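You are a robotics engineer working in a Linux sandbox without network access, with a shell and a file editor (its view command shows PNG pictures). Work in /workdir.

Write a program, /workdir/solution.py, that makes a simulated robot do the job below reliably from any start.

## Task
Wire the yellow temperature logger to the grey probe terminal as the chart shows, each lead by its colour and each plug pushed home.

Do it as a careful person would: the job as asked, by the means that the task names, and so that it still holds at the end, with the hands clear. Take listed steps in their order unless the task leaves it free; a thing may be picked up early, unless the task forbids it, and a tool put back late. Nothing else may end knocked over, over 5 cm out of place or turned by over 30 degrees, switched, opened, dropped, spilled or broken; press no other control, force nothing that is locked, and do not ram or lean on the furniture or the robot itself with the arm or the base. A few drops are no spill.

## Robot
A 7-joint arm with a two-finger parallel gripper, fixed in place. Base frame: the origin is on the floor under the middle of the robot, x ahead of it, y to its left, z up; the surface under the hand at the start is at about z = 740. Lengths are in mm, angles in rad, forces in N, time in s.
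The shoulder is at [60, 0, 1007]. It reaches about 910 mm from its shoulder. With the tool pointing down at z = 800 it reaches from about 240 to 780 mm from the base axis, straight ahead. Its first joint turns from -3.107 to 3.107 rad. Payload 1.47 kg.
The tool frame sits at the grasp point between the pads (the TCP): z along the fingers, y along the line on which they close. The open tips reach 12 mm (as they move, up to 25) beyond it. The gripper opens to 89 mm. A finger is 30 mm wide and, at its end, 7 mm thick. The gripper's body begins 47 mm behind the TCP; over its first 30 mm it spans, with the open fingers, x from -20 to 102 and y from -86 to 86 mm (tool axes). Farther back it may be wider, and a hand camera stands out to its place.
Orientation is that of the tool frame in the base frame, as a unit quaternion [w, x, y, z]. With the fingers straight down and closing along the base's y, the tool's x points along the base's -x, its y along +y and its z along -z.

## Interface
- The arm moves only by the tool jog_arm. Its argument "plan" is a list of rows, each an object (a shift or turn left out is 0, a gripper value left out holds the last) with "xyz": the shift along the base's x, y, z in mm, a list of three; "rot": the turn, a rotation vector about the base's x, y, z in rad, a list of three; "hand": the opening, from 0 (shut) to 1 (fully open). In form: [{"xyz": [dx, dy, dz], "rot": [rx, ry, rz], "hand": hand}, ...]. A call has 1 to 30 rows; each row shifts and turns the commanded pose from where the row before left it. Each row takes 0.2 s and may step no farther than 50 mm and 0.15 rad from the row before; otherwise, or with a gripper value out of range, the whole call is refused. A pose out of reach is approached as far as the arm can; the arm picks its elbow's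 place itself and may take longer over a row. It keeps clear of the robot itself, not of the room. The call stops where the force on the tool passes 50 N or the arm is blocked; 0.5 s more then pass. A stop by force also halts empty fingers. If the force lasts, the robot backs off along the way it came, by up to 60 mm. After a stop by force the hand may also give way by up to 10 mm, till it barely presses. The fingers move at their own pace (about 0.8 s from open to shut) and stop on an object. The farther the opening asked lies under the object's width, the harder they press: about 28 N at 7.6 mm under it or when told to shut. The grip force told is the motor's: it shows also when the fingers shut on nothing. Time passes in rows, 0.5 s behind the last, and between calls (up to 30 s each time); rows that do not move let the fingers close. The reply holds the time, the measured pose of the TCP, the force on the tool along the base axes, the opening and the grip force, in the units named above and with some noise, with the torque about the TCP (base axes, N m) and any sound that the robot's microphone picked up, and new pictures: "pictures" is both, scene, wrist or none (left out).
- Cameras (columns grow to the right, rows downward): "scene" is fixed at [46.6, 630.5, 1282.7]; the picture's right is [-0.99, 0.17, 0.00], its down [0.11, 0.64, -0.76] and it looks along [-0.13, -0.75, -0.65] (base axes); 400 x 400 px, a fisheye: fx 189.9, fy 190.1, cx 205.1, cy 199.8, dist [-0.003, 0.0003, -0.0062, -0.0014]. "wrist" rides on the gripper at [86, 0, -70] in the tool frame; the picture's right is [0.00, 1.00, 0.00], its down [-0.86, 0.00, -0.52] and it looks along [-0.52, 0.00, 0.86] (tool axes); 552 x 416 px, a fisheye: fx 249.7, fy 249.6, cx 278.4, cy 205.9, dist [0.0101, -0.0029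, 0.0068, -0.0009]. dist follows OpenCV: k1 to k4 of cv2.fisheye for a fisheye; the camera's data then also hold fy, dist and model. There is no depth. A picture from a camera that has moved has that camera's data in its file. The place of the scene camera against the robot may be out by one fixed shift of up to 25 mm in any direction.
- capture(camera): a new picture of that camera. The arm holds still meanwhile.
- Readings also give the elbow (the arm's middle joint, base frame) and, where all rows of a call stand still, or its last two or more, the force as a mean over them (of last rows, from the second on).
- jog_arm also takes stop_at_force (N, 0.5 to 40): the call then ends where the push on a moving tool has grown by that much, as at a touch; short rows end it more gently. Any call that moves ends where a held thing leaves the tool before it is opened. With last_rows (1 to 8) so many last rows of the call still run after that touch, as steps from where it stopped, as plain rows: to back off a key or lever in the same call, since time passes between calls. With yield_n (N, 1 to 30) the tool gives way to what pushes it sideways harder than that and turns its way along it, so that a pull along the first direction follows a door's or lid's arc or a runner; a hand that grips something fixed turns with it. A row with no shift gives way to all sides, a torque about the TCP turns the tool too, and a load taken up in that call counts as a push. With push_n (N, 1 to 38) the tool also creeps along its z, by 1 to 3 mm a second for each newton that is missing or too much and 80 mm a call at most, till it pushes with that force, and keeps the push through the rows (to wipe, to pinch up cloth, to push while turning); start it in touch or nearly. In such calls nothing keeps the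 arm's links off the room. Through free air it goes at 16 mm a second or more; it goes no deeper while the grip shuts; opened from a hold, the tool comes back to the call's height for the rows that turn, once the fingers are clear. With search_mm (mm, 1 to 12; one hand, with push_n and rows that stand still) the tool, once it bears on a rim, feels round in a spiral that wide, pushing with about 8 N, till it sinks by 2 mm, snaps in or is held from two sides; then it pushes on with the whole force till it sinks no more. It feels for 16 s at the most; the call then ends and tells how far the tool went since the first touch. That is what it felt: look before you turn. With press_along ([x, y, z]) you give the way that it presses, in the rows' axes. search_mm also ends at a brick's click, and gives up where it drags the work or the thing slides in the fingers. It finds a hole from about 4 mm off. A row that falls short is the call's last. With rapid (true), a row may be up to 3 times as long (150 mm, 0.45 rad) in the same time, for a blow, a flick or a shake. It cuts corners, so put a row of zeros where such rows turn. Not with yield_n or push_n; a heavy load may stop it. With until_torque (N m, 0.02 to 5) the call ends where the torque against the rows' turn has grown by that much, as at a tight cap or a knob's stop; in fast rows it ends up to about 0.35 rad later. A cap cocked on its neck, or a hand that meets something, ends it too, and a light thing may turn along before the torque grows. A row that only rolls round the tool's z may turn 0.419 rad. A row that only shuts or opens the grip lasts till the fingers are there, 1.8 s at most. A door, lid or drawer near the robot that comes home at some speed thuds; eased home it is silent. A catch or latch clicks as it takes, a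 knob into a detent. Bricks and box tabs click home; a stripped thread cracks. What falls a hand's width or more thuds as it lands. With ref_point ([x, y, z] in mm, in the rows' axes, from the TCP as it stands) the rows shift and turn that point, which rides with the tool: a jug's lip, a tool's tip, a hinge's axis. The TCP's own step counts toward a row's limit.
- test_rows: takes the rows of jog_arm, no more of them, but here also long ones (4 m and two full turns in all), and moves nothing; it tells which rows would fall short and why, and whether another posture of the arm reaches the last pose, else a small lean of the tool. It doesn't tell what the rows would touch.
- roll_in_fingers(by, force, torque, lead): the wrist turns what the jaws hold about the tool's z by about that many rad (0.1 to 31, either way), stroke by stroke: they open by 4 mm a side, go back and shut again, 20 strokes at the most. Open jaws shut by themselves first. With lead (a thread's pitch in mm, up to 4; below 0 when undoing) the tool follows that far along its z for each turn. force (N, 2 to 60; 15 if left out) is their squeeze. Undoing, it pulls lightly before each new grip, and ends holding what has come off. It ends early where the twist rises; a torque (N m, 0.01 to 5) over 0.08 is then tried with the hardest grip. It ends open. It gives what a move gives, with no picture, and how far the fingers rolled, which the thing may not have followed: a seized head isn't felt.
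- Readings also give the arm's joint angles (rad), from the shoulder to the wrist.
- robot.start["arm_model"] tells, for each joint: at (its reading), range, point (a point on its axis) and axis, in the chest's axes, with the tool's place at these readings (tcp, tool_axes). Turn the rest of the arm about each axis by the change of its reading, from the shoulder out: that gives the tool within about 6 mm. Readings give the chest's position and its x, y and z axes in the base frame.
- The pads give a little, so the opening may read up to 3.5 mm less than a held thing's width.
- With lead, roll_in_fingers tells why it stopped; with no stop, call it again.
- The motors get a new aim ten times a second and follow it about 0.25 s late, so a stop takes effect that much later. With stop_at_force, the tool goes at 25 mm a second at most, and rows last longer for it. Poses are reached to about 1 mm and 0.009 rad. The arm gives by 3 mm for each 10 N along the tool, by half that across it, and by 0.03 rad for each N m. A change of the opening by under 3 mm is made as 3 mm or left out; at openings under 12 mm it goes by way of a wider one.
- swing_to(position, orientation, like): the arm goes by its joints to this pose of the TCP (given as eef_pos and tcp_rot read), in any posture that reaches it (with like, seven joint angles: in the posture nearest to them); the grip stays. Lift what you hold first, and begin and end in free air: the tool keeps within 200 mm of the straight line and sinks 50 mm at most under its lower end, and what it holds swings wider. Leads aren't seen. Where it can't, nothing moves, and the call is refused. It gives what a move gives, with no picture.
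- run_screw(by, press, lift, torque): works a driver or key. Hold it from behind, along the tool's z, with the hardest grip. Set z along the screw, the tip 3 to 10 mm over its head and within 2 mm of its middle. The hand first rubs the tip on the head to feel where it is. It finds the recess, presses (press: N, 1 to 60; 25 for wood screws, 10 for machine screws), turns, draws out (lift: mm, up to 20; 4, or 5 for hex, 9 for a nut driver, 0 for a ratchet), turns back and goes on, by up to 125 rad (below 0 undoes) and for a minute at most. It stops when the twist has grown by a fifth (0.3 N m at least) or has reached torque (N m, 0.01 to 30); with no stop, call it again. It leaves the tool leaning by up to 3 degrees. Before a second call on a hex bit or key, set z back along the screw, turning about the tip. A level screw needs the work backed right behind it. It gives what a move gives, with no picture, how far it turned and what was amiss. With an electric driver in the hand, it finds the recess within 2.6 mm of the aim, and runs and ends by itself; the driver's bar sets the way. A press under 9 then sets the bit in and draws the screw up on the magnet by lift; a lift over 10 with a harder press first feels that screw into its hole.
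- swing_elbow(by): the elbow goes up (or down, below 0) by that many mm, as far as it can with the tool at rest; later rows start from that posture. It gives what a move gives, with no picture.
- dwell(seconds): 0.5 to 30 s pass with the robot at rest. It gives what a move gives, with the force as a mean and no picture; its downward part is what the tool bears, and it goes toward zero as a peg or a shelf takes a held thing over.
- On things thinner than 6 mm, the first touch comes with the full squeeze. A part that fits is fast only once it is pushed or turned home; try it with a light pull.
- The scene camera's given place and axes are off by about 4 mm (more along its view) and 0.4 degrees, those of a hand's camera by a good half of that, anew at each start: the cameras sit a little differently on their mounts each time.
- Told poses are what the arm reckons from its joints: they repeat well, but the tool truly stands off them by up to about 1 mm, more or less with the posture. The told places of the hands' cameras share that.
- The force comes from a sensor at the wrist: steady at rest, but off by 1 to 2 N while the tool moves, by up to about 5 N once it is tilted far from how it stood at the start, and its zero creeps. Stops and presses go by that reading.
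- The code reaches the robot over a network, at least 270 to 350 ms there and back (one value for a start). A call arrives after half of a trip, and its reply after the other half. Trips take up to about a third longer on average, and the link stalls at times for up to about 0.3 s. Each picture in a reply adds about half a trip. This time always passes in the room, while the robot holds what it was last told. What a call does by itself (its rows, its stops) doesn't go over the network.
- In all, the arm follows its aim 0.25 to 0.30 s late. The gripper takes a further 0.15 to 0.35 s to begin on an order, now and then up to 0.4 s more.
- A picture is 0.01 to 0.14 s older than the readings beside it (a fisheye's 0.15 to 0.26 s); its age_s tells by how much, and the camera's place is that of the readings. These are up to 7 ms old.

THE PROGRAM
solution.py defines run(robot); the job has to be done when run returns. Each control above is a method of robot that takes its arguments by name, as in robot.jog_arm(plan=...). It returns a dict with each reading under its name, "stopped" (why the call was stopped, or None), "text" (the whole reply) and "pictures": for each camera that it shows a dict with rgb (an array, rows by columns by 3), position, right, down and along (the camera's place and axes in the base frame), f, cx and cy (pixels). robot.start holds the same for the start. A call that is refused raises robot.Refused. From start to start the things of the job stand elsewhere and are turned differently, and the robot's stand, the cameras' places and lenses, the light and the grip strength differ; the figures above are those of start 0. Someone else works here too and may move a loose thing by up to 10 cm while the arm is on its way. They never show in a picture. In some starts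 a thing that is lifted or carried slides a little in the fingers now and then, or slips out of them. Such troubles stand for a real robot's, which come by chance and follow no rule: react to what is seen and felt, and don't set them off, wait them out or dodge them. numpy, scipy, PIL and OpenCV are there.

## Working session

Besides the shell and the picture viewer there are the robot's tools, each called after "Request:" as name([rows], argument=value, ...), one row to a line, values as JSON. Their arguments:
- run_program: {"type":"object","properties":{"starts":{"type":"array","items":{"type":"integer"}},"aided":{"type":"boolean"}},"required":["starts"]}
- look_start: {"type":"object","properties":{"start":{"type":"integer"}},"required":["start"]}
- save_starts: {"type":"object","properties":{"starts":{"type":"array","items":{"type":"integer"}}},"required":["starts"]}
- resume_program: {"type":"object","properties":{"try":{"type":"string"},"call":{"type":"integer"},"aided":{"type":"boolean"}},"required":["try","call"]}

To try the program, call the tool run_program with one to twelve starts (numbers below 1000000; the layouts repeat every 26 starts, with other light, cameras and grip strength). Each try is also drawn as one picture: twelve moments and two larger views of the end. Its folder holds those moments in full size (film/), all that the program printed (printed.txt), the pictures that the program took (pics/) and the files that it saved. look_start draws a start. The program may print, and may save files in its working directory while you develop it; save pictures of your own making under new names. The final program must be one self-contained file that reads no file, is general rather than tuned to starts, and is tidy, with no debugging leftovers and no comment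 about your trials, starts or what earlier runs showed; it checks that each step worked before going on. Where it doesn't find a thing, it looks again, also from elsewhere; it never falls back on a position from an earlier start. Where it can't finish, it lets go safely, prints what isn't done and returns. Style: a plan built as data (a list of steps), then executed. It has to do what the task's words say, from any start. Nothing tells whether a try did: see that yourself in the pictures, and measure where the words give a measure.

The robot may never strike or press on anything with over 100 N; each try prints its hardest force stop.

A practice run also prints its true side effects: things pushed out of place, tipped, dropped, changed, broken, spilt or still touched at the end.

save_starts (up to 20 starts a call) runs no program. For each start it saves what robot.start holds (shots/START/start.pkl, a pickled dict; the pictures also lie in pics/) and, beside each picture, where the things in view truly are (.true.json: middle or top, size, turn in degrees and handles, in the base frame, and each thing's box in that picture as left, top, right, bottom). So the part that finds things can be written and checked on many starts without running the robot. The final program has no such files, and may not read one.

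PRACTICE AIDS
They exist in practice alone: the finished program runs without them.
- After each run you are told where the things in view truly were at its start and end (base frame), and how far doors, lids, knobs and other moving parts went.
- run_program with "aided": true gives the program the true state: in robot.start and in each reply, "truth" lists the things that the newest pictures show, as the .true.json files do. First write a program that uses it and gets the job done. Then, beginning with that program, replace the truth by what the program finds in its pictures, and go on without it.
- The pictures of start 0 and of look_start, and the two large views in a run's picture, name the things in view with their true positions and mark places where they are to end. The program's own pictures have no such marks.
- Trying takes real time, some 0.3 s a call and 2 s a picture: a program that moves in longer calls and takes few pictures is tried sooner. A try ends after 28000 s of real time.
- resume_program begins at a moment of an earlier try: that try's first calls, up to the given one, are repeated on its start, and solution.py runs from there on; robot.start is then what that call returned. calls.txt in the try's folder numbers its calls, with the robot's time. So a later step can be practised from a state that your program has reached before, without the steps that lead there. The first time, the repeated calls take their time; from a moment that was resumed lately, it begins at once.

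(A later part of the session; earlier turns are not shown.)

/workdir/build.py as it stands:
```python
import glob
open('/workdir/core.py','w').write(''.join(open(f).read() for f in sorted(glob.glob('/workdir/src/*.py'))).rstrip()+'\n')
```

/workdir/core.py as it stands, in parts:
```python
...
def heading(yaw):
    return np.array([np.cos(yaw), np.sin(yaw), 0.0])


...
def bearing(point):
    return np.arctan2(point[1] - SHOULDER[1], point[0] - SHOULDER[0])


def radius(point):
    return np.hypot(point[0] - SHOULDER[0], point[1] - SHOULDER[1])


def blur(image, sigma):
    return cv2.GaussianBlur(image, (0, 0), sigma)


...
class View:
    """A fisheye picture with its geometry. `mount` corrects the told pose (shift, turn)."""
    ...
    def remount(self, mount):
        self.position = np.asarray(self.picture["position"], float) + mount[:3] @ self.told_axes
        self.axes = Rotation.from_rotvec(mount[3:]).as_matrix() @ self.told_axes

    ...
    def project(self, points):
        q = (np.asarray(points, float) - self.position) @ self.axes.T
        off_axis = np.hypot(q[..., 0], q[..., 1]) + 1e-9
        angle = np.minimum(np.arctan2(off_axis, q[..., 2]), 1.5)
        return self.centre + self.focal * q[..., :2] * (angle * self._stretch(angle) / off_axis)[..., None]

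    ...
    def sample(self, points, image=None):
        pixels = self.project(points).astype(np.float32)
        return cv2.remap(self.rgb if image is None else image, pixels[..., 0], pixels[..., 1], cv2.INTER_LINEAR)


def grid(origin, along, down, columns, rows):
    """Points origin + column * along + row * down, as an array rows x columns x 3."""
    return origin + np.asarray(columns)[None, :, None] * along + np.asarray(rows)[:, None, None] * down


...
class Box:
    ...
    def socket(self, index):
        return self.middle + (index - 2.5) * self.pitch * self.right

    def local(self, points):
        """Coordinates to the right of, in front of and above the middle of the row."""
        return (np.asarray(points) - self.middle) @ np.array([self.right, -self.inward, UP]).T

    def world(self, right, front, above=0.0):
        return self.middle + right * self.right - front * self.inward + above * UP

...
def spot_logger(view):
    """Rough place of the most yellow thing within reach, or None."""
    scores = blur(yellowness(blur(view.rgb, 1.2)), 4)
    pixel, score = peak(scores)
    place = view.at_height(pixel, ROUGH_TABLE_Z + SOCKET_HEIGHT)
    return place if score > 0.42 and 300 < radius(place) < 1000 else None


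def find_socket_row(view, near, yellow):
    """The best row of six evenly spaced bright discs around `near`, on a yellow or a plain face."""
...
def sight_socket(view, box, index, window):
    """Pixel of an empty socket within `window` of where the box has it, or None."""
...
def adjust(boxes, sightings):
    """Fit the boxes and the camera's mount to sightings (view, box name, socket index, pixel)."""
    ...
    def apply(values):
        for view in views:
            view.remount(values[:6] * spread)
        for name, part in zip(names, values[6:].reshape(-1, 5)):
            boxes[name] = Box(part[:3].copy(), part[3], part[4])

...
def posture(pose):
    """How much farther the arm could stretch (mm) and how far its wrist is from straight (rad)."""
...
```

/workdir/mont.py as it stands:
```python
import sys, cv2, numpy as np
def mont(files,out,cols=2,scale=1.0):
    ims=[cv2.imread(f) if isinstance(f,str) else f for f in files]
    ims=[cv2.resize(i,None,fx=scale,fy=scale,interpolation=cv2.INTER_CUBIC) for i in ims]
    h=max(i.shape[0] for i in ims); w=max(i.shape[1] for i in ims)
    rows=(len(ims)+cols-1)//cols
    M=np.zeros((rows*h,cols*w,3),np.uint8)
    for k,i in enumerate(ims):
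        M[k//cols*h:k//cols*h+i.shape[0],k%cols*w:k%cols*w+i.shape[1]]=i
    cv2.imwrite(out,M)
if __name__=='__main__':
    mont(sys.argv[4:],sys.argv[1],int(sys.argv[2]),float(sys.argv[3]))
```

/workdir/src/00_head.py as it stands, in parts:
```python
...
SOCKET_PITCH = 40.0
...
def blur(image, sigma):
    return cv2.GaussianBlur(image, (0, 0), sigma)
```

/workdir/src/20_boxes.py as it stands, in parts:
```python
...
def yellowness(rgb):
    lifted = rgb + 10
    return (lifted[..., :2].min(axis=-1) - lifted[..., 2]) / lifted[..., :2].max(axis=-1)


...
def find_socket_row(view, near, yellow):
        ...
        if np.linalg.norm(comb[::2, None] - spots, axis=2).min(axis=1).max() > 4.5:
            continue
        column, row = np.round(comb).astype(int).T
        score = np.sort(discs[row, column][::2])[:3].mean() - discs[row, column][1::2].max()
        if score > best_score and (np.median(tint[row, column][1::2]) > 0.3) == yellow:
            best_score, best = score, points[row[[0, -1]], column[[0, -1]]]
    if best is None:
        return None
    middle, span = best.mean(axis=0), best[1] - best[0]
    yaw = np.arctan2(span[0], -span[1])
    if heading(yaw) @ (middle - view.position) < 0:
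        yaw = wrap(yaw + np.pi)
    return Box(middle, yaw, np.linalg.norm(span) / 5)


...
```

Request:
run_program(starts=[128,129], aided=true)

```text
start 128: the program ran to its end; ended at 34 s after 20 calls; force stops 0; side effects: none; picture: runs/016_start128/film.png
truly, at the start (base frame, mm): blue lead middle [359.0, 393.0, 741.0]; blue plug middle [400.0, 493.0, 746.0], turned -62.0 degrees; blue plug middle [464.0, 512.0, 746.0], turned -30.0 degrees; white lead middle [431.0, 205.0, 743.0]; white plug middle [566.0, 259.0, 746.0], turned -63.0 degrees; white plug middle [562.0, 212.0, 746.0], turned -79.0 degrees; green lead middle [185.0, 605.0, 742.0]; green plug middle [292.0, 696.0, 745.0], turned -62.0 degrees; green plug middle [317.0, 650.0, 745.0], turned -60.0 degrees; red lead middle [645.0, 101.0, 741.0]; red plug middle [675.0, 193.0, 745.0], turned -57.0 degrees; red plug middle [744.0, 235.0, 746.0], turned -30.0 degrees; orange lead middle [244.0, 555.0, 743.0]; orange plug middle [358.0, 596.0, 745.0], turned -79.0 degrees; orange plug middle [391.0, 589.0, 745.0], turned -74.0 degrees; black lead middle [486.0, 220.0, 741.0]
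truly, at the end (base frame, mm): blue lead middle [359.0, 393.0, 741.0]; blue plug middle [400.0, 493.0, 746.0], turned -62.0 degrees; blue plug middle [464.0, 512.0, 746.0], turned -30.0 degrees; white lead middle [431.0, 205.0, 743.0]; white plug middle [566.0, 259.0, 746.0], turned -63.0 degrees; white plug middle [562.0, 212.0, 746.0], turned -79.0 degrees; green lead middle [185.0, 605.0, 742.0]; green plug middle [292.0, 696.0, 745.0], turned -62.0 degrees; green plug middle [317.0, 650.0, 745.0], turned -60.0 degrees; red lead middle [645.0, 101.0, 741.0]; red plug middle [675.0, 193.0, 745.0], turned -57.0 degrees; red plug middle [744.0, 235.0, 746.0], turned -30.0 degrees; orange lead middle [244.0, 555.0, 743.0]; orange plug middle [358.0, 596.0, 745.0], turned -79.0 degrees; orange plug middle [391.0, 589.0, 745.0], turned -74.0 degrees; black lead middle [486.0, 220.0, 741.0]
j3 1.072 j7 2.96

start 129: the program ran to its end; ended at 34 s after 22 calls; force stops 0; side effects: none; picture: runs/016_start129/film.png
truly, at the start (base frame, mm): blue lead middle [428.0, 107.0, 754.0]; blue plug middle [522.0, 202.0, 755.0], turned -60.0 degrees; blue plug middle [561.0, 165.0, 755.0], turned -52.0 degrees; white lead middle [429.0, -25.0, 751.0]; white plug middle [573.0, -56.0, 756.0], turned -114.0 degrees; white plug middle [535.0, -109.0, 756.0], turned -118.0 degrees; green lead middle [510.0, 516.0, 752.0]; green plug middle [650.0, 521.0, 755.0], turned -98.0 degrees; green plug middle [634.0, 472.0, 755.0], turned -124.0 degrees; red lead middle [328.0, -168.0, 752.0]; red plug middle [476.0, -149.0, 755.0], turned -67.0 degrees; red plug middle [434.0, -126.0, 756.0], turned -70.0 degrees; orange lead middle [418.0, 322.0,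 751.0]; orange plug middle [498.0, 391.0, 755.0], turned -105.0 degrees; orange plug middle [574.0, 358.0, 756.0], turned -84.0 degrees; black lead middle [365.0, 104.0, 751.0]
truly, at the end (base frame, mm): blue lead middle [428.0, 107.0, 754.0]; blue plug middle [522.0, 202.0, 755.0], turned -60.0 degrees; blue plug middle [561.0, 165.0, 755.0], turned -52.0 degrees; white lead middle [429.0, -25.0, 751.0]; white plug middle [573.0, -56.0, 756.0], turned -114.0 degrees; white plug middle [535.0, -109.0, 756.0], turned -118.0 degrees; green lead middle [510.0, 516.0, 752.0]; green plug middle [650.0, 521.0, 755.0], turned -98.0 degrees; green plug middle [634.0, 472.0, 755.0], turned -124.0 degrees; red lead middle [328.0, -168.0, 752.0]; red plug middle [476.0, -149.0, 755.0], turned -67.0 degrees; orange lead middle [418.0, 322.0, 751.0]; orange plug middle [498.0, 391.0, 755.0], turned -105.0 degrees; orange plug middle [574.0, 358.0, 756.0], turned -84.0 degrees; black lead middle [365.0, 104.0, 751.0]; black plug middle [502.0, 79.0, 756.0], turned -111.0 degrees
no logger at first
j3 0.555 j7 2.527
```

```bash
cd /workdir; cat > ds.py <<'EOF'
from tl import *
import core as c
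np.set_printoptions(suppress=True,precision=2,linewidth=200)
DS=sorted(glob.glob('runs/01[456]_start*/log.pkl'),key=lambda f:int(f.split('start')[1].split('/')[0]))
def num(f): return int(f.split('start')[1].split('/')[0])
def load(n):
    f=[f for f in DS if num(f)==n][0]; d=pickle.load(open(f,'rb'))
    V=[c.View(l['pic'],l['opening']) for l in d['log']]
    for v,l in zip(V,d['log']): v.tag=l['tag']; v.pose=l['pose']; v.joints=l['joints']
    T={}
    for t in [t for l in d['log'] for t in (l['truth'] or [])]+d['start']['truth']:
        T[(t['name'],round(t['centre'][0]/5),round(t['centre'][1]/5))]=t
    return V,list(T.values())
if __name__=='__main__':
  for n in (111,125,120,123,126,121,128,114):
    V,T=load(n)
    print(n,[(v.tag[:3],round(c.radius(v.pose)),round(v.joints[2],1),round(v.joints[5],2),round(float(c.posture(v.pose)[1]),2)) for v in V])
  print([t for t in T if 'plug' in t['name']][0])
EOF
python3 ds.py
```

```text
111 [('fir', 462, -1.2, 1.07, 0.74), ('log', 548, -1.7, 0.9, 0.49), ('ter', 508, -1.6, 0.78, 0.41), ('cha', 566, -1.3, 0.92, 0.62), ('lea', 575, -0.6, 0.69, 0.69), ('lea', 461, -0.7, 0.55, 0.51), ('lea', 411, -0.9, 0.56, 0.45), ('lea', 442, -1.3, 0.63, 0.49), ('top', 523, -1.8, 0.58, 0.48)]
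125 [('fir', 445, -1.1, 0.94, 0.74), ('log', 537, -1.9, 0.65, 0.45), ('ter', 525, -1.8, 0.55, 0.44), ('cha', 575, -1.4, 0.73, 0.64), ('lea', 543, -0.4, 0.64, 0.63), ('lea', 446, -0.5, 0.52, 0.48), ('lea', 420, -0.8, 0.5, 0.46), ('lea', 474, -1.5, 0.54, 0.52), ('top', 543, -2.1, 0.55, 0.5)]
120 [('fir', 412, -0.8, 0.87, 0.75), ('log', 549, -1.0, 0.53, 0.53), ('ter', 472, -1.3, 0.48, 0.4), ('cha', 538, -1.0, 0.74, 0.62), ('lea', 603, -0.3, 0.78, 0.77), ('lea', 469, -0.4, 0.58, 0.55), ('lea', 388, -0.6, 0.56, 0.48), ('lea', 390, -1.0, 0.6, 0.48), ('top', 483, -1.3, 0.44, 0.44)]
123 [('fir', 335, -0.7, 1.07, 0.84), ('log', 523, -1.2, 0.48, 0.48), ('ter', 472, -1.3, 0.48, 0.39), ('cha', 532, -1.0, 0.74, 0.62), ('lea', 561, -0.1, 0.73, 0.7), ('lea', 438, -0.2, 0.55, 0.51), ('lea', 379, -0.6, 0.54, 0.47), ('lea', 406, -1.0, 0.56, 0.49), ('top', 486, -1.3, 0.46, 0.46)]
126 [('fir', 351, -0.8, 1.03, 0.82), ('log', 552, -1.0, 0.55, 0.55), ('ter', 463, -1.3, 0.52, 0.39), ('cha', 532, -1.0, 0.78, 0.63), ('lea', 614, -0.3, 0.81, 0.81), ('lea', 474, -0.4, 0.6, 0.57), ('lea', 384, -0.6, 0.59, 0.49), ('lea', 375, -1.0, 0.65, 0.49), ('top', 472, -1.3, 0.46, 0.44)]
121 [('fir', 321, 0.4, 0.93, 0.87), ('log', 513, 1.0, 0.56, 0.48), ('ter', 458, 0.6, 0.41, 0.4), ('cha', 517, 0.6, 0.63, 0.61), ('lea', 557, 0.7, 0.83, 0.71), ('lea', 429, 0.6, 0.53, 0.52), ('lea', 363, 0.1, 0.48, 0.49), ('lea', 390, -0.4, 0.5, 0.51), ('top', 470, -0.2, 0.45, 0.45)]
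128 [('fir', 472, -0.9, 0.76, 0.73), ('log', 622, -0.8, 0.61, 0.57), ('ter', 588, -0.8, 0.57, 0.49), ('cha', 645, -0.9, 0.7, 0.67), ('lea', 634, -0.6, 0.76, 0.75), ('lea', 533, -0.8, 0.53, 0.53), ('lea', 490, -1.0, 0.47, 0.47), ('lea', 518, -1.1, 0.57, 0.51), ('top', 603, -0.9, 0.7, 0.57)]
114 [('fir', 375, 0.6, 0.86, 0.78), ('sec', 475, 0.9, 0.53, 0.53), ('log', 562, 0.8, 0.65, 0.53), ('ter', 495, 0.6, 0.41, 0.41), ('cha', 559, 0.6, 0.61, 0.61), ('lea', 608, 0.6, 0.91, 0.77), ('lea', 481, 0.6, 0.57, 0.55), ('lea', 407, 0.3, 0.46, 0.46), ('lea', 416, -0.2, 0.47, 0.47), ('top', 506, -0.0, 0.46, 0.46)]
{'name': 'blue plug', 'centre': [452.0, 216.0, 739.0], 'size': [14.0, 14.0, 49.0], 'yaw': -98.0, 'tilt': 90, 'foot_top_z': [731.0, 746.0]}
```

```bash
cd /workdir; cat > t3.py <<'EOF'
from ds import *
from scipy.spatial.transform import Rotation as R
for n in (111,125,120,123,126,121,128,114):
    V,T=load(n); o=[]
    for v in V:
        j=v.joints; e=R.from_euler('ZYZ',j[:3]).apply([52.5,0,293]); b=c.bearing(v.pose)
        o.append((v.tag[:3],round(j[1],2),round(float(e@c.heading(b+np.pi/2))),round(float(e[2]))))
    print(n,o)
EOF
python3 t3.py
cat > t4.py <<'EOF'
from ds import *
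import time
out={}
for f in DS:
    n=num(f); V,T=load(n); t=time.time()
    res=[]
    for v in V[:4]:
        if v.tag in('first','second','logger','terminal'):
            L=c.spot_logger(v); b=c.find_socket_row(v,L,True) if L is not None else None
            res.append((v.tag[:3],b is not None, b is not None and c.find_socket_row(v,b.world(300,0),False) is not None))
    v=[v for v in V if v.tag=='logger'][0]; b=c.find_socket_row(v,c.spot_logger(v),True)
    v=[v for v in V if v.tag=='terminal'][0]; b2=c.find_socket_row(v,b.world(300,0),False) if b else None
    if b2 is None: print(n,res,'FAIL',b); continue
    boxes={'l':b,'t':b2}
    for it,w in enumerate((14,5,3)):
        S=[(v,k,i,p) for v in V for k in boxes for i in range(6) if (p:=c.sight_socket(v,boxes[k],i,w)) is not None]
        m,e=c.adjust(boxes,S)
        for v in V: v.remount(m)
    tz=np.median([t['foot_top_z'][0] for t in T if 'plug' in t['name']])
    l,tt=boxes['l'],boxes['t']
    print(n,''.join('%s%d%d '%r for r in res),len(S),m[:3],m[3:]*57.3,'rms %.2f'%e,'h %.1f %.1f'%(l.middle[2]-tz,tt.middle[2]-tz),'p %.1f %.1f'%(l.pitch,tt.pitch),l.local(tt.middle)[:2],'dyaw %.1f'%((tt.yaw-l.yaw)*57.3),'r',[round(c.radius(p)) for p in (l.socket(0),tt.socket(5))],'rob',l.local(c.SHOULDER)[:2].round())
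    out[n]=(m,l,tt,tz)
pickle.dump(out,open('ba.pkl','wb'))
EOF
python3 t4.py
```

```text
111 [('fir', -0.76, -193, 225), ('log', -0.66, -156, 227), ('ter', -0.73, -192, 218), ('cha', -0.64, -163, 243), ('lea', 0.35, 54, 261), ('lea', -0.09, -17, 295), ('lea', -0.41, -97, 281), ('lea', -0.54, -149, 258), ('top', -0.4, -109, 264)]
125 [('fir', -0.6, -155, 254), ('log', -0.39, -98, 265), ('ter', -0.45, -123, 260), ('cha', -0.41, -110, 273), ('lea', 0.2, 25, 277), ('lea', -0.14, -20, 297), ('lea', -0.33, -71, 289), ('lea', -0.31, -91, 281), ('top', -0.36, -89, 266)]
120 [('fir', -0.54, -121, 269), ('log', 0.31, 76, 270), ('ter', -0.28, -79, 285), ('cha', -0.35, -85, 285), ('lea', 0.41, 35, 248), ('lea', -0.04, -2, 295), ('lea', -0.4, -67, 287), ('lea', -0.56, -129, 264), ('top', -0.07, -21, 293)]
123 [('fir', -0.91, -181, 211), ('log', 0.21, 57, 282), ('ter', -0.34, -95, 281), ('cha', -0.4, -99, 281), ('lea', 0.27, 13, 269), ('lea', -0.14, -8, 297), ('lea', -0.43, -65, 285), ('lea', -0.48, -118, 272), ('top', -0.01, -3, 293)]
126 [('fir', -0.83, -170, 225), ('log', 0.35, 86, 267), ('ter', -0.35, -96, 281), ('cha', -0.37, -92, 283), ('lea', 0.46, 40, 241), ('lea', -0.02, 1, 294), ('lea', -0.42, -71, 285), ('lea', -0.63, -143, 254), ('top', -0.15, -44, 292)]
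121 [('fir', -0.79, 96, 240), ('log', 0.13, -28, 287), ('ter', -0.16, 27, 296), ('cha', -0.32, 57, 291), ('lea', 0.33, -42, 264), ('lea', -0.2, 32, 296), ('lea', -0.45, 12, 287), ('lea', -0.34, -34, 292), ('top', -0.05, -3, 295)]
128 [('fir', -0.24, -55, 292), ('log', 0.5, 88, 239), ('ter', 0.38, 71, 259), ('cha', 0.28, 55, 273), ('lea', 0.56, 81, 226), ('lea', 0.2, 43, 280), ('lea', -0.0, 0, 293), ('lea', 0.19, 46, 283), ('top', 0.51, 90, 240)]
114 [('fir', -0.59, 100, 267), ('sec', -0.04, 10, 294), ('log', 0.29, -48, 270), ('ter', -0.02, 3, 294), ('cha', -0.14, 24, 296), ('lea', 0.49, -48, 239), ('lea', -0.0, 3, 293), ('lea', -0.28, 22, 295), ('lea', -0.24, -10, 297), ('top', 0.05, 0, 290)]
104 fir10 log10 ter00  50 [2.26 2.22 1.59] [-0.11 -0.29 -0.02] rms 0.13 h 47.4 47.1 p 39.7 39.8 [299.9   -0.21] dyaw 0.0 r [602, 777] rob [-92. 602.]
105 fir10 log10 ter00  48 [ 4.08 -2.76 -0.97] [ 0.06  0.   -0.04] rms 0.12 h 43.2 43.2 p 39.0 39.0 [299.93  -0.16] dyaw 0.0 r [596, 761] rob [-76. 596.]
106 fir10 log11 ter00  64 [ 3.92 -0.78 -2.25] [ 0.03 -0.1  -0.26] rms 0.13 h 42.9 43.1 p 38.7 38.8 [300.14   0.14] dyaw -0.0 r [716, 599] rob [306. 592.]
107 fir10 log11 ter00  56 [0.67 0.28 1.46] [-0.36 -0.04 -0.02] rms 0.16 h 46.1 45.9 p 40.9 40.9 [300.71   0.18] dyaw -0.1 r [677, 628] rob [213. 599.]
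108 fir10 log11 ter00  63 [ 4.   -0.22  1.43] [0.06 0.08 0.15] rms 0.14 h 47.2 47.2 p 40.2 40.2 [299.84   0.2 ] dyaw -0.0 r [725, 689] rob [200. 659.]
109 fir10 log11 ter11  66 [1.56 1.1  3.06] [0.15 0.03 0.04] rms 0.10 h 45.1 45.2 p 40.4 40.4 [300.39  -0.  ] dyaw 0.0 r [677, 541] rob [316. 534.]
110 fir10 log11 ter00  61 [0.38 1.15 4.04] [ 0.18  0.04 -0.05] rms 0.21 h 47.2 47.0 p 40.5 40.5 [300.22  -0.13] dyaw 0.0 r [755, 665] rob [278. 653.]
111 fir10 log11 ter00  66 [ 2.39 -0.66 -0.03] [-0.05 -0.12 -0.01] rms 0.23 h 43.4 43.4 p 38.7 38.7 [300.68   0.52] dyaw -0.1 r [652, 599] rob [217. 572.]
112 fir00 sec11 log10 ter11  67 [0.53 0.54 1.23] [ 0.06 -0.13 -0.05] rms 0.14 h 44.3 44.2 p 39.9 39.9 [299.92  -0.17] dyaw 0.1 r [606, 564] rob [198. 527.]
113 [('fir', False, False), ('sec', True, True), ('log', True, True), ('ter', False, False)] FAIL Box(middle=array([227.58, 665.99, 783.  ]), yaw=np.float64(0.8221708770003247), pitch=np.float64(42.31359119715555))
114 fir00 sec10 log10 ter00  74 [ 1.91 -1.64  0.01] [-0.06  0.05  0.07] rms 0.22 h 42.4 42.6 p 38.8 38.8 [300.67   0.08] dyaw 0.0 r [677, 585] rob [268. 571.]
115 fir10 log11 ter00  65 [ 1.69  0.05 -2.05] [0.11 0.14 0.05] rms 0.12 h 46.1 46.1 p 39.9 39.9 [300.42   0.16] dyaw -0.0 r [715, 713] rob [153. 669.]
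116 fir10 log11 ter00  60 [-1.37  0.01  0.62] [ 0.01 -0.2   0.2 ] rms 0.15 h 44.7 44.4 p 38.0 38.0 [299.95  -0.26] dyaw 0.0 r [686, 610] rob [250. 593.]
117 [('fir', False, False), ('sec', True, False), ('log', True, True), ('ter', False, False)] FAIL Box(middle=array([281.81, 633.8 , 783.  ]), yaw=np.float64(0.8553475484382301), pitch=np.float64(44.51516595498662))
118 fir10 log11 ter00  68 [ 0.68  2.5  -8.22] [ 0.02  0.04 -0.03] rms 0.19 h 45.3 45.0 p 40.0 40.0 [300.16   0.22] dyaw -0.1 r [704, 565] rob [327. 560.]
119 fir11 log11 ter00  65 [ 1.21  0.67 -1.4 ] [-0.05 -0.13 -0.05] rms 0.17 h 46.0 45.8 p 39.8 39.8 [299.86  -0.27] dyaw 0.0 r [687, 660] rob [188. 624.]
120 fir10 log11 ter00  71 [ 2.93  1.12 -4.35] [ 0.29 -0.21 -0.33] rms 0.20 h 42.5 42.7 p 37.9 37.8 [299.51   0.02] dyaw 0.1 r [671, 561] rob [288. 551.]
121 fir11 log10 ter00  60 [-1.57  2.53 -2.29] [-0.19  0.25 -0.24] rms 0.16 h 47.5 47.5 p 40.4 40.4 [299.08  -0.12] dyaw 0.0 r [622, 555] rob [228. 528.]
122 fir10 log11 ter00  64 [ 1.64 -0.61 -3.36] [-0.08 -0.14  0.08] rms 0.14 h 45.9 45.9 p 39.4 39.4 [299.73   0.07] dyaw -0.0 r [704, 636] rob [242. 616.]
123 fir10 log11 ter00  61 [0.92 1.19 1.4 ] [ 0.24 -0.02 -0.19] rms 0.15 h 42.5 42.7 p 38.8 38.8 [300.11   0.25] dyaw -0.0 r [623, 562] rob [223. 534.]
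124 fir11 log11 ter00  62 [ 1.95 -0.58 -2.6 ] [0.24 0.18 0.1 ] rms 0.11 h 45.0 44.9 p 39.2 39.2 [299.67  -0.  ] dyaw 0.0 r [717, 644] rob [250. 627.]
125 fir10 log11 ter00  61 [ 0.56 -0.44  0.24] [-0.15 -0.13  0.09] rms 0.18 h 45.1 45.0 p 39.5 39.5 [300.32  -0.01] dyaw -0.0 r [640, 636] rob [156. 587.]
126 [('fir', True, False), ('log', False, False), ('ter', False, False)] FAIL None
127 fir10 log11 ter00  62 [ 2.04  0.29 -2.33] [ 0.23  0.03 -0.03] rms 0.16 h 46.3 46.6 p 40.6 40.6 [299.66   0.  ] dyaw 0.0 r [714, 649] rob [238. 628.]
128 fir10 log11 ter00  65 [-0.28  1.34 -7.76] [ 0.53 -0.01  0.04] rms 0.23 h 45.7 45.3 p 40.6 40.7 [299.73  -0.19] dyaw -0.0 r [731, 690] rob [209. 662.]
129 [('fir', False, False), ('sec', True, False), ('log', False, False), ('ter', False, False)] FAIL None
```

```bash
cd /workdir; cat > t5.py <<'EOF'
from ds import *
ims=[]
for n,tag in ((113,'first'),(126,'logger'),(129,'first'),(129,'logger'),(112,'first'),(114,'first'),(117,'terminal'),(113,'terminal')):
    V,T=load(n); v=[v for v in V if v.tag==tag][0]
    im=v.rgb.astype(np.uint8)[...,::-1].copy(); L=c.spot_logger(v)
    if L is not None: cv2.circle(im,tuple(v.project(L).astype(int)),5,(255,0,255),2)
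    cv2.putText(im,f'{n} {tag}',(2,14),0,.5,(255,255,255)); ims.append(im)
mont(ims,'v/a.png',4,.85)
EOF
python3 t5.py
```

```text
(no output)
```

View /workdir/v/a.png

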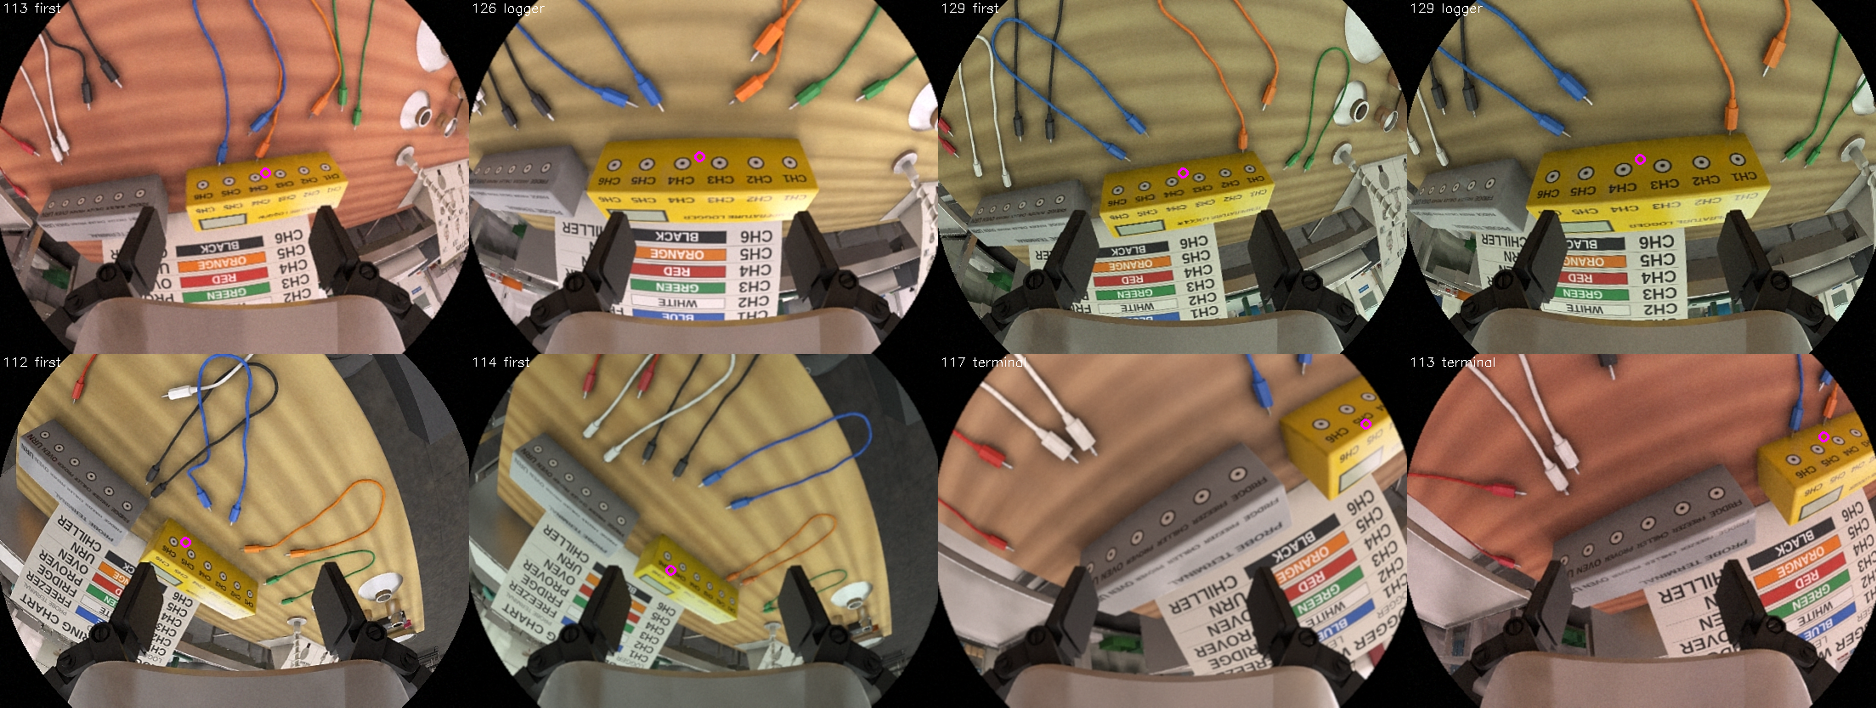

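```bash
cd /workdir; cat > t5.py <<'EOF'
from ds import *
from core import *
ims=[]
for n,tag in ((113,'first'),(126,'logger'),(129,'first'),(129,'logger'),(112,'first'),(104,'first')):
    V,T=load(n); view=[v for v in V if v.tag==tag][0]
    near=spot_logger(view)
    steps = np.arange(-260.0, 261.0)
    points = grid(near, heading(0), heading(np.pi / 2), steps, steps)
    flat = view.sample(points)
    blue = np.ascontiguousarray(flat[..., 2])
    around = blur(blue, 8)
    discs = (blur(blue, 3.5) - around) / (around + 20)
    rows, columns = np.nonzero((discs == ndimage.maximum_filter(discs, 13)) & (discs > 0.03))
    order = np.argsort(-discs[rows, columns])[:250]
    im=flat.astype(np.uint8)[...,::-1].copy()
    for k in order: cv2.circle(im,(int(columns[k]),int(rows[k])),2,(255,0,255),-1)
    print(n,len(rows))
    ims.append(im)
mont(ims,'v/a.png',3,1)
EOF
python3 t5.py
```

```text
113 252
126 233
129 308
129 263
112 296
104 227
```

View /workdir/v/a.png

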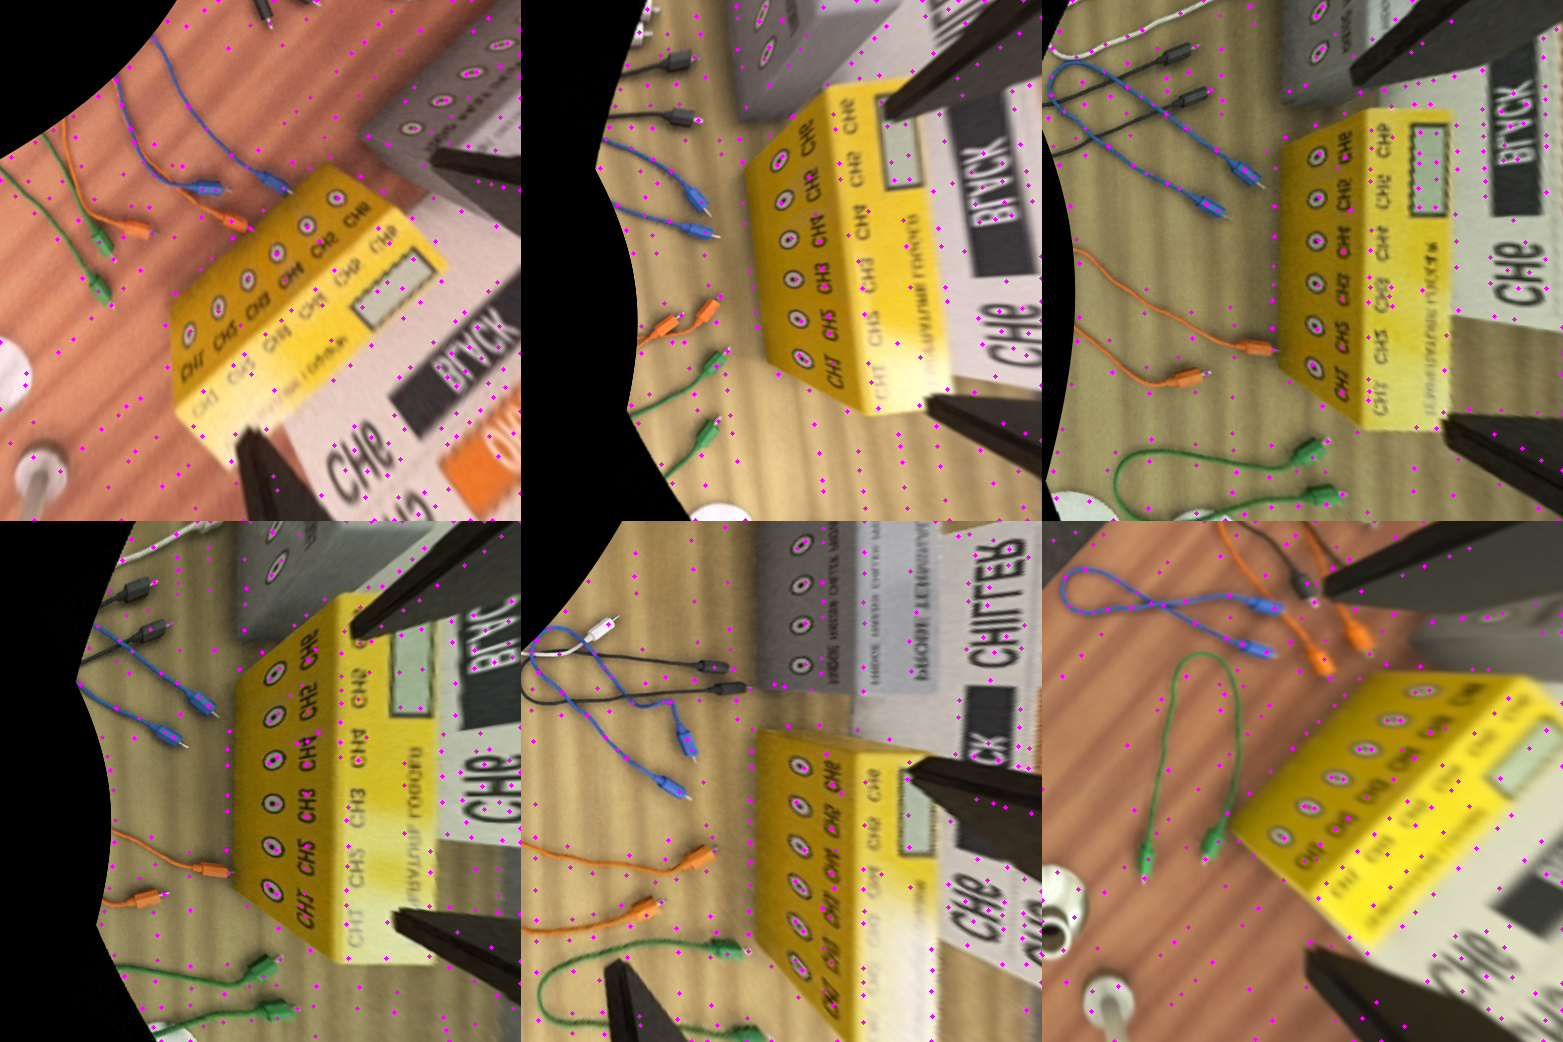

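```bash
cd /workdir; python3 - <<'EOF'
s=open('src/20_boxes.py').read()
s=s.replace("""    blue = np.ascontiguousarray(flat[..., 2])
""","""    blue = cv2.morphologyEx(blur(flat[..., 2], 0.8), cv2.MORPH_CLOSE, disc(4))
""").replace("> 0.12:","> 0.18:").replace("> 4.5:","> 5:")
open('src/20_boxes.py','w').write(s)
s=open('src/00_head.py').read()
s=s.replace("""    return cv2.GaussianBlur(image, (0, 0), sigma)
""","""    return cv2.GaussianBlur(image, (0, 0), sigma)


def disc(size):
    return cv2.getStructuringElement(cv2.MORPH_ELLIPSE, (2 * size + 1, 2 * size + 1))
""")
open('src/00_head.py','w').write(s)
EOF
python3 build.py
cat > t5.py <<'EOF'
from ds import *
import time
B=pickle.load(open('ba.pkl','rb'))
for f in DS:
    n=num(f); V,T=load(n); res=[]; t=time.time()
    for v in V[:4]:
        if v.tag in('first','second','logger'):
            L=c.spot_logger(v); b=c.find_socket_row(v,L,True)
            res.append((v.tag[:3],None if b is None else (round(b.pitch),round(float(np.linalg.norm(b.middle-B[n][1].middle))) if n in B else '?')))
            lb=b or lb
        if v.tag in ('terminal',):
            b=c.find_socket_row(v,lb.world(250,0),False)
            res.append((v.tag[:3],None if b is None else (round(b.pitch),round(float(np.linalg.norm(b.middle-B[n][2].middle))) if n in B else '?')))
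    print(n,res,round(time.time()-t,1))
EOF
python3 t5.py
```

```text
104 [('fir', (41, 11)), ('log', (40, 5)), ('ter', (42, 5))] 0.7
105 [('fir', None), ('log', (42, 14)), ('ter', (42, 15))] 0.8
106 [('fir', (40, 9)), ('log', (40, 10)), ('ter', (41, 13))] 0.8
107 [('fir', (43, 13)), ('log', (42, 7)), ('ter', (44, 11))] 0.8
108 [('fir', (42, 10)), ('log', (42, 10)), ('ter', (43, 12))] 0.9
109 [('fir', (43, 11)), ('log', (42, 8)), ('ter', (43, 10))] 0.9
110 [('fir', (42, 4)), ('log', (41, 2)), ('ter', (42, 3))] 1.0
111 [('fir', (39, 4)), ('log', (39, 3)), ('ter', (40, 6))] 0.8
112 [('fir', (41, 3)), ('sec', (41, 7)), ('log', (39, 3)), ('ter', (40, 1))] 1.5
113 [('fir', (40, '?')), ('sec', None), ('log', (41, '?')), ('ter', (40, '?'))] 1.1
114 [('fir', None), ('sec', (38, 12)), ('log', (36, 12)), ('ter', (37, 11))] 1.2
115 [('fir', (39, 6)), ('log', (39, 4)), ('ter', (40, 4))] 0.8
116 [('fir', (39, 5)), ('log', (38, 3)), ('ter', (39, 3))] 0.9
117 [('fir', (42, '?')), ('sec', (44, '?')), ('log', (43, '?')), ('ter', None)] 1.0
118 [('fir', None), ('log', (40, 4)), ('ter', (40, 3))] 1.0
119 [('fir', (39, 9)), ('log', (38, 9)), ('ter', (39, 8))] 1.1
120 [('fir', (36, 13)), ('log', (36, 8)), ('ter', (36, 8))] 0.8
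121 [('fir', (41, 4)), ('log', (39, 5)), ('ter', (40, 4))] 1.0
122 [('fir', (38, 10)), ('log', (38, 6)), ('ter', (39, 5))] 0.8
123 [('fir', None), ('log', (39, 6)), ('ter', (41, 8))] 0.9
124 [('fir', (39, 1)), ('log', (39, 1)), ('ter', (39, 1))] 0.8
125 [('fir', (38, 9)), ('log', (38, 9)), ('ter', (39, 9))] 0.9
126 [('fir', (40, '?')), ('log', (39, '?')), ('ter', (40, '?'))] 0.9
127 [('fir', (40, 5)), ('log', (40, 4)), ('ter', (42, 6))] 0.9
128 [('fir', (39, 9)), ('log', (38, 6)), ('ter', (39, 4))] 1.0
129 [('fir', (42, '?')), ('sec', (42, '?')), ('log', None), ('ter', (44, '?'))] 1.3
```

```bash
cd /workdir; cat > t6.py <<'EOF'
from ds import *
from core import *
ims=[]
for n,tag in ((105,'first'),(114,'first'),(118,'first'),(123,'first'),(129,'logger'),(113,'second')):
    V,T=load(n); view=[v for v in V if v.tag==tag][0]
    near=spot_logger(view)
    steps = np.arange(-260.0, 261.0)
    points = grid(near, heading(0), heading(np.pi / 2), steps, steps)
    flat = view.sample(points)
    blue = cv2.morphologyEx(blur(flat[..., 2], 0.8), cv2.MORPH_CLOSE, disc(4))
    around = blur(blue, 8)
    discs = (blur(blue, 3.5) - around) / (around + 20)
    rows, columns = np.nonzero((discs == ndimage.maximum_filter(discs, 13)) & (discs > 0.03))
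    order = np.argsort(-discs[rows, columns])[:250]
    im=np.clip(np.dstack([discs*400+100]*3),0,255).astype(np.uint8)
    for k in order: cv2.circle(im,(int(columns[k]),int(rows[k])),2,(255,0,255),-1)
    ims.append(im[100:420,100:420])
mont(ims,'v/a.png',3,1.5)
EOF
python3 t6.py
```

```text
(no output)
```

View /workdir/v/a.png

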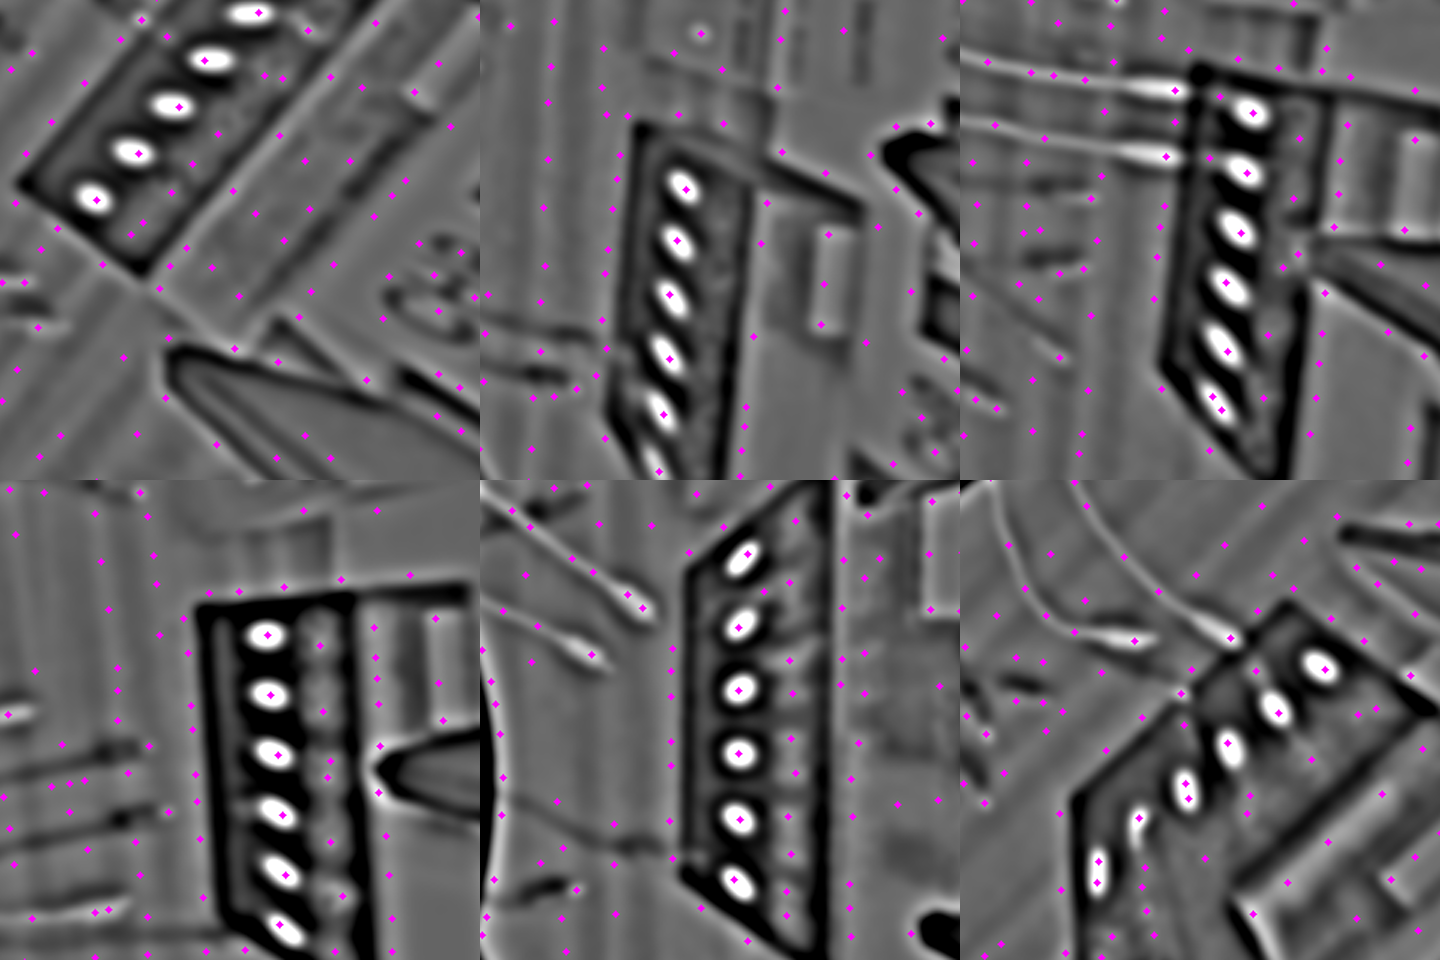

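```bash
cd /workdir; python3 - <<'EOF'
s=open('src/20_boxes.py').read()
a=s.index("    rows, columns = np.nonzero((discs =="); b=s.index("    middle, span = best.mean")
s=s[:a]+"""    soft = blur(discs, 3)
    spots = np.argwhere((soft == ndimage.maximum_filter(soft, 13)) & (soft > 0.02))
    first, last = np.nonzero(np.triu(np.abs(cdist(spots, spots) / (5 * SOCKET_PITCH) - 1) < 0.18))
    rows, columns = np.linspace(spots[first], spots[last], 11).round().astype(int).T
    combs = discs[rows, columns]
    scores = np.sort(combs[:, ::2])[:, :2].mean(axis=1) - combs[:, 1::2].max(axis=1)
    scores *= (np.median(yellowness(blur(flat, 4))[rows, columns][:, 1::2], axis=1) > 0.3) == yellow
    if scores.max(initial=0) < 0.1:
        return None
    best = points[rows, columns][np.argmax(scores), [0, -1]]
"""+s[b:]
open('src/20_boxes.py','w').write(s.replace("    if scores.max(initial=0) < 0.1:","    print('%.2f'%scores.max(),end=' ')\n    if scores.max(initial=0) < 0.1:"))
s=open('src/00_head.py').read()
s=s.replace("from scipy.spatial.transform","from scipy.spatial.distance import cdist\nfrom scipy.spatial.transform")
open('src/00_head.py','w').write(s)
EOF
python3 build.py; python3 t5.py; sed -i "/print('%.2f'%scores.max()/d" src/20_boxes.py; python3 build.py
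```

```text
0.85 0.96 0.08 104 [('fir', (41, 9)), ('log', (41, 5)), ('ter', None)] 0.2
0.68 0.73 0.08 105 [('fir', (41, 19)), ('log', (41, 14)), ('ter', None)] 0.2
0.82 0.90 0.15 106 [('fir', (39, 9)), ('log', (40, 11)), ('ter', (41, 13))] 0.2
0.67 0.85 0.13 107 [('fir', (42, 12)), ('log', (43, 9)), ('ter', (44, 11))] 0.2
0.63 0.62 0.12 108 [('fir', (42, 10)), ('log', (42, 11)), ('ter', (43, 12))] 0.2
0.78 0.85 0.16 109 [('fir', (41, 7)), ('log', (42, 8)), ('ter', (43, 9))] 0.2
0.70 0.81 0.15 110 [('fir', (41, 2)), ('log', (41, 2)), ('ter', (42, 2))] 0.2
0.90 0.91 0.10 111 [('fir', (39, 4)), ('log', (39, 4)), ('ter', (40, 5))] 0.2
0.74 0.78 0.75 0.18 112 [('fir', (40, 2)), ('sec', (41, 5)), ('log', (40, 2)), ('ter', (40, 1))] 0.3
0.80 0.47 0.79 0.16 113 [('fir', (40, '?')), ('sec', (39, '?')), ('log', (41, '?')), ('ter', (40, '?'))] 0.3
0.53 0.56 0.73 0.15 114 [('fir', (38, 14)), ('sec', (38, 13)), ('log', (37, 11)), ('ter', (37, 11))] 0.3
0.62 0.68 0.12 115 [('fir', (39, 6)), ('log', (39, 5)), ('ter', (39, 4))] 0.2
0.90 1.02 0.13 116 [('fir', (38, 3)), ('log', (38, 3)), ('ter', (39, 3))] 0.2
0.75 0.72 0.75 0.13 117 [('fir', (42, '?')), ('sec', (43, '?')), ('log', (43, '?')), ('ter', (42, '?'))] 0.3
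0.78 0.75 0.14 118 [('fir', (39, 6)), ('log', (39, 4)), ('ter', (39, 3))] 0.2
0.91 0.91 0.13 119 [('fir', (39, 9)), ('log', (38, 9)), ('ter', (39, 9))] 0.2
0.64 0.72 0.11 120 [('fir', (36, 14)), ('log', (36, 9)), ('ter', (36, 8))] 0.2
0.61 0.68 0.17 121 [('fir', (39, 8)), ('log', (39, 4)), ('ter', (40, 4))] 0.2
0.74 0.79 0.13 122 [('fir', (38, 9)), ('log', (38, 5)), ('ter', (38, 5))] 0.2
0.91 1.02 0.12 123 [('fir', (39, 6)), ('log', (40, 6)), ('ter', (41, 8))] 0.2
0.75 0.74 0.13 124 [('fir', (39, 1)), ('log', (39, 1)), ('ter', (39, 1))] 0.2
0.60 0.57 0.11 125 [('fir', (38, 9)), ('log', (38, 9)), ('ter', (38, 9))] 0.2
0.78 0.89 0.14 126 [('fir', (40, '?')), ('log', (40, '?')), ('ter', (40, '?'))] 0.2
0.71 0.74 0.13 127 [('fir', (41, 4)), ('log', (41, 4)), ('ter', (41, 5))] 0.2
0.84 0.91 0.14 128 [('fir', (39, 10)), ('log', (39, 5)), ('ter', (39, 5))] 0.2
0.72 0.69 0.72 0.14 129 [('fir', (42, '?')), ('sec', (43, '?')), ('log', (43, '?')), ('ter', (44, '?'))] 0.3
```

```bash
cd /workdir; sed -i 's/if scores.max(initial=0) < 0.1:/if scores.max(initial=0) < (0.25 if yellow else 0.04):/' src/20_boxes.py; python3 build.py; python3 t4.py | grep -E "^(113|117|126|129)"
cat >> ds.py <<'EOF'
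BA=pickle.load(open('ba.pkl','rb'))
def loadc(n):
    V,T=load(n); m,l,t,tz=BA[n]
    for v in V: v.remount(m)
    return V,[x for x in T if 'plug' in x['name']],l,t,tz
EOF
cat > t6.py <<'EOF'
from ds import *
ims=[]
for n in range(104,130):
    V,T,l,t,tz=loadc(n)
    P=c.grid(l.world(0,0,tz+6-l.middle[2]),l.right,-l.inward,np.arange(-430,560,1.),np.arange(-40,420,1.))
    out=np.zeros(P.shape,np.float32); best=np.full(P.shape[:2],1e9)
    for v in V:
        if v.tag!='leads': continue
        px=v.project(P); d=np.linalg.norm(P-v.position,axis=2)
        bad=((np.abs(px[...,0]-276)<35+(px[...,1]-215)*.9)&(px[...,1]>215))|(px[...,1]>340)|(px[...,1]<1)
        d[bad]+=1000
        m=d<best; out[m]=v.sample(P)[m]; best[m]=d[m]
    im=out.astype(np.uint8)[...,::-1].copy(); cv2.putText(im,str(n),(2,25),0,.9,(255,0,255),2); ims.append(im)
mont(ims[:15],'v/a.png',3,.64); mont(ims[15:],'v/b.png',3,.64)
EOF
python3 t6.py
```

```text
113 fir11 sec11 log11 ter00  79 [ 0.04  0.47 -4.07] [ 0.11 -0.36 -0.18] rms 0.18 h 45.1 44.9 p 39.8 39.9 [300.14   0.11] dyaw -0.0 r [732, 592] rob [335. 589.]
117 fir11 sec11 log11 ter00  70 [ 2.54 -1.85  0.58] [ 0.1  -0.05  0.02] rms 0.15 h 44.3 44.2 p 39.7 39.8 [300.04  -0.2 ] dyaw 0.0 r [703, 627] rob [252. 609.]
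126 fir11 log11 ter00  63 [-1.86 -0.74 -0.25] [ 0.16 -0.04  0.06] rms 0.13 h 44.7 44.2 p 38.9 38.9 [300.47  -0.15] dyaw 0.0 r [653, 536] rob [291. 525.]
129 fir11 sec11 log11 ter00  68 [ 2.68 -0.44  2.38] [-0.05  0.29 -0.17] rms 0.12 h 44.0 44.0 p 40.2 40.2 [299.92   0.09] dyaw -0.0 r [649, 564] rob [252. 544.]
```

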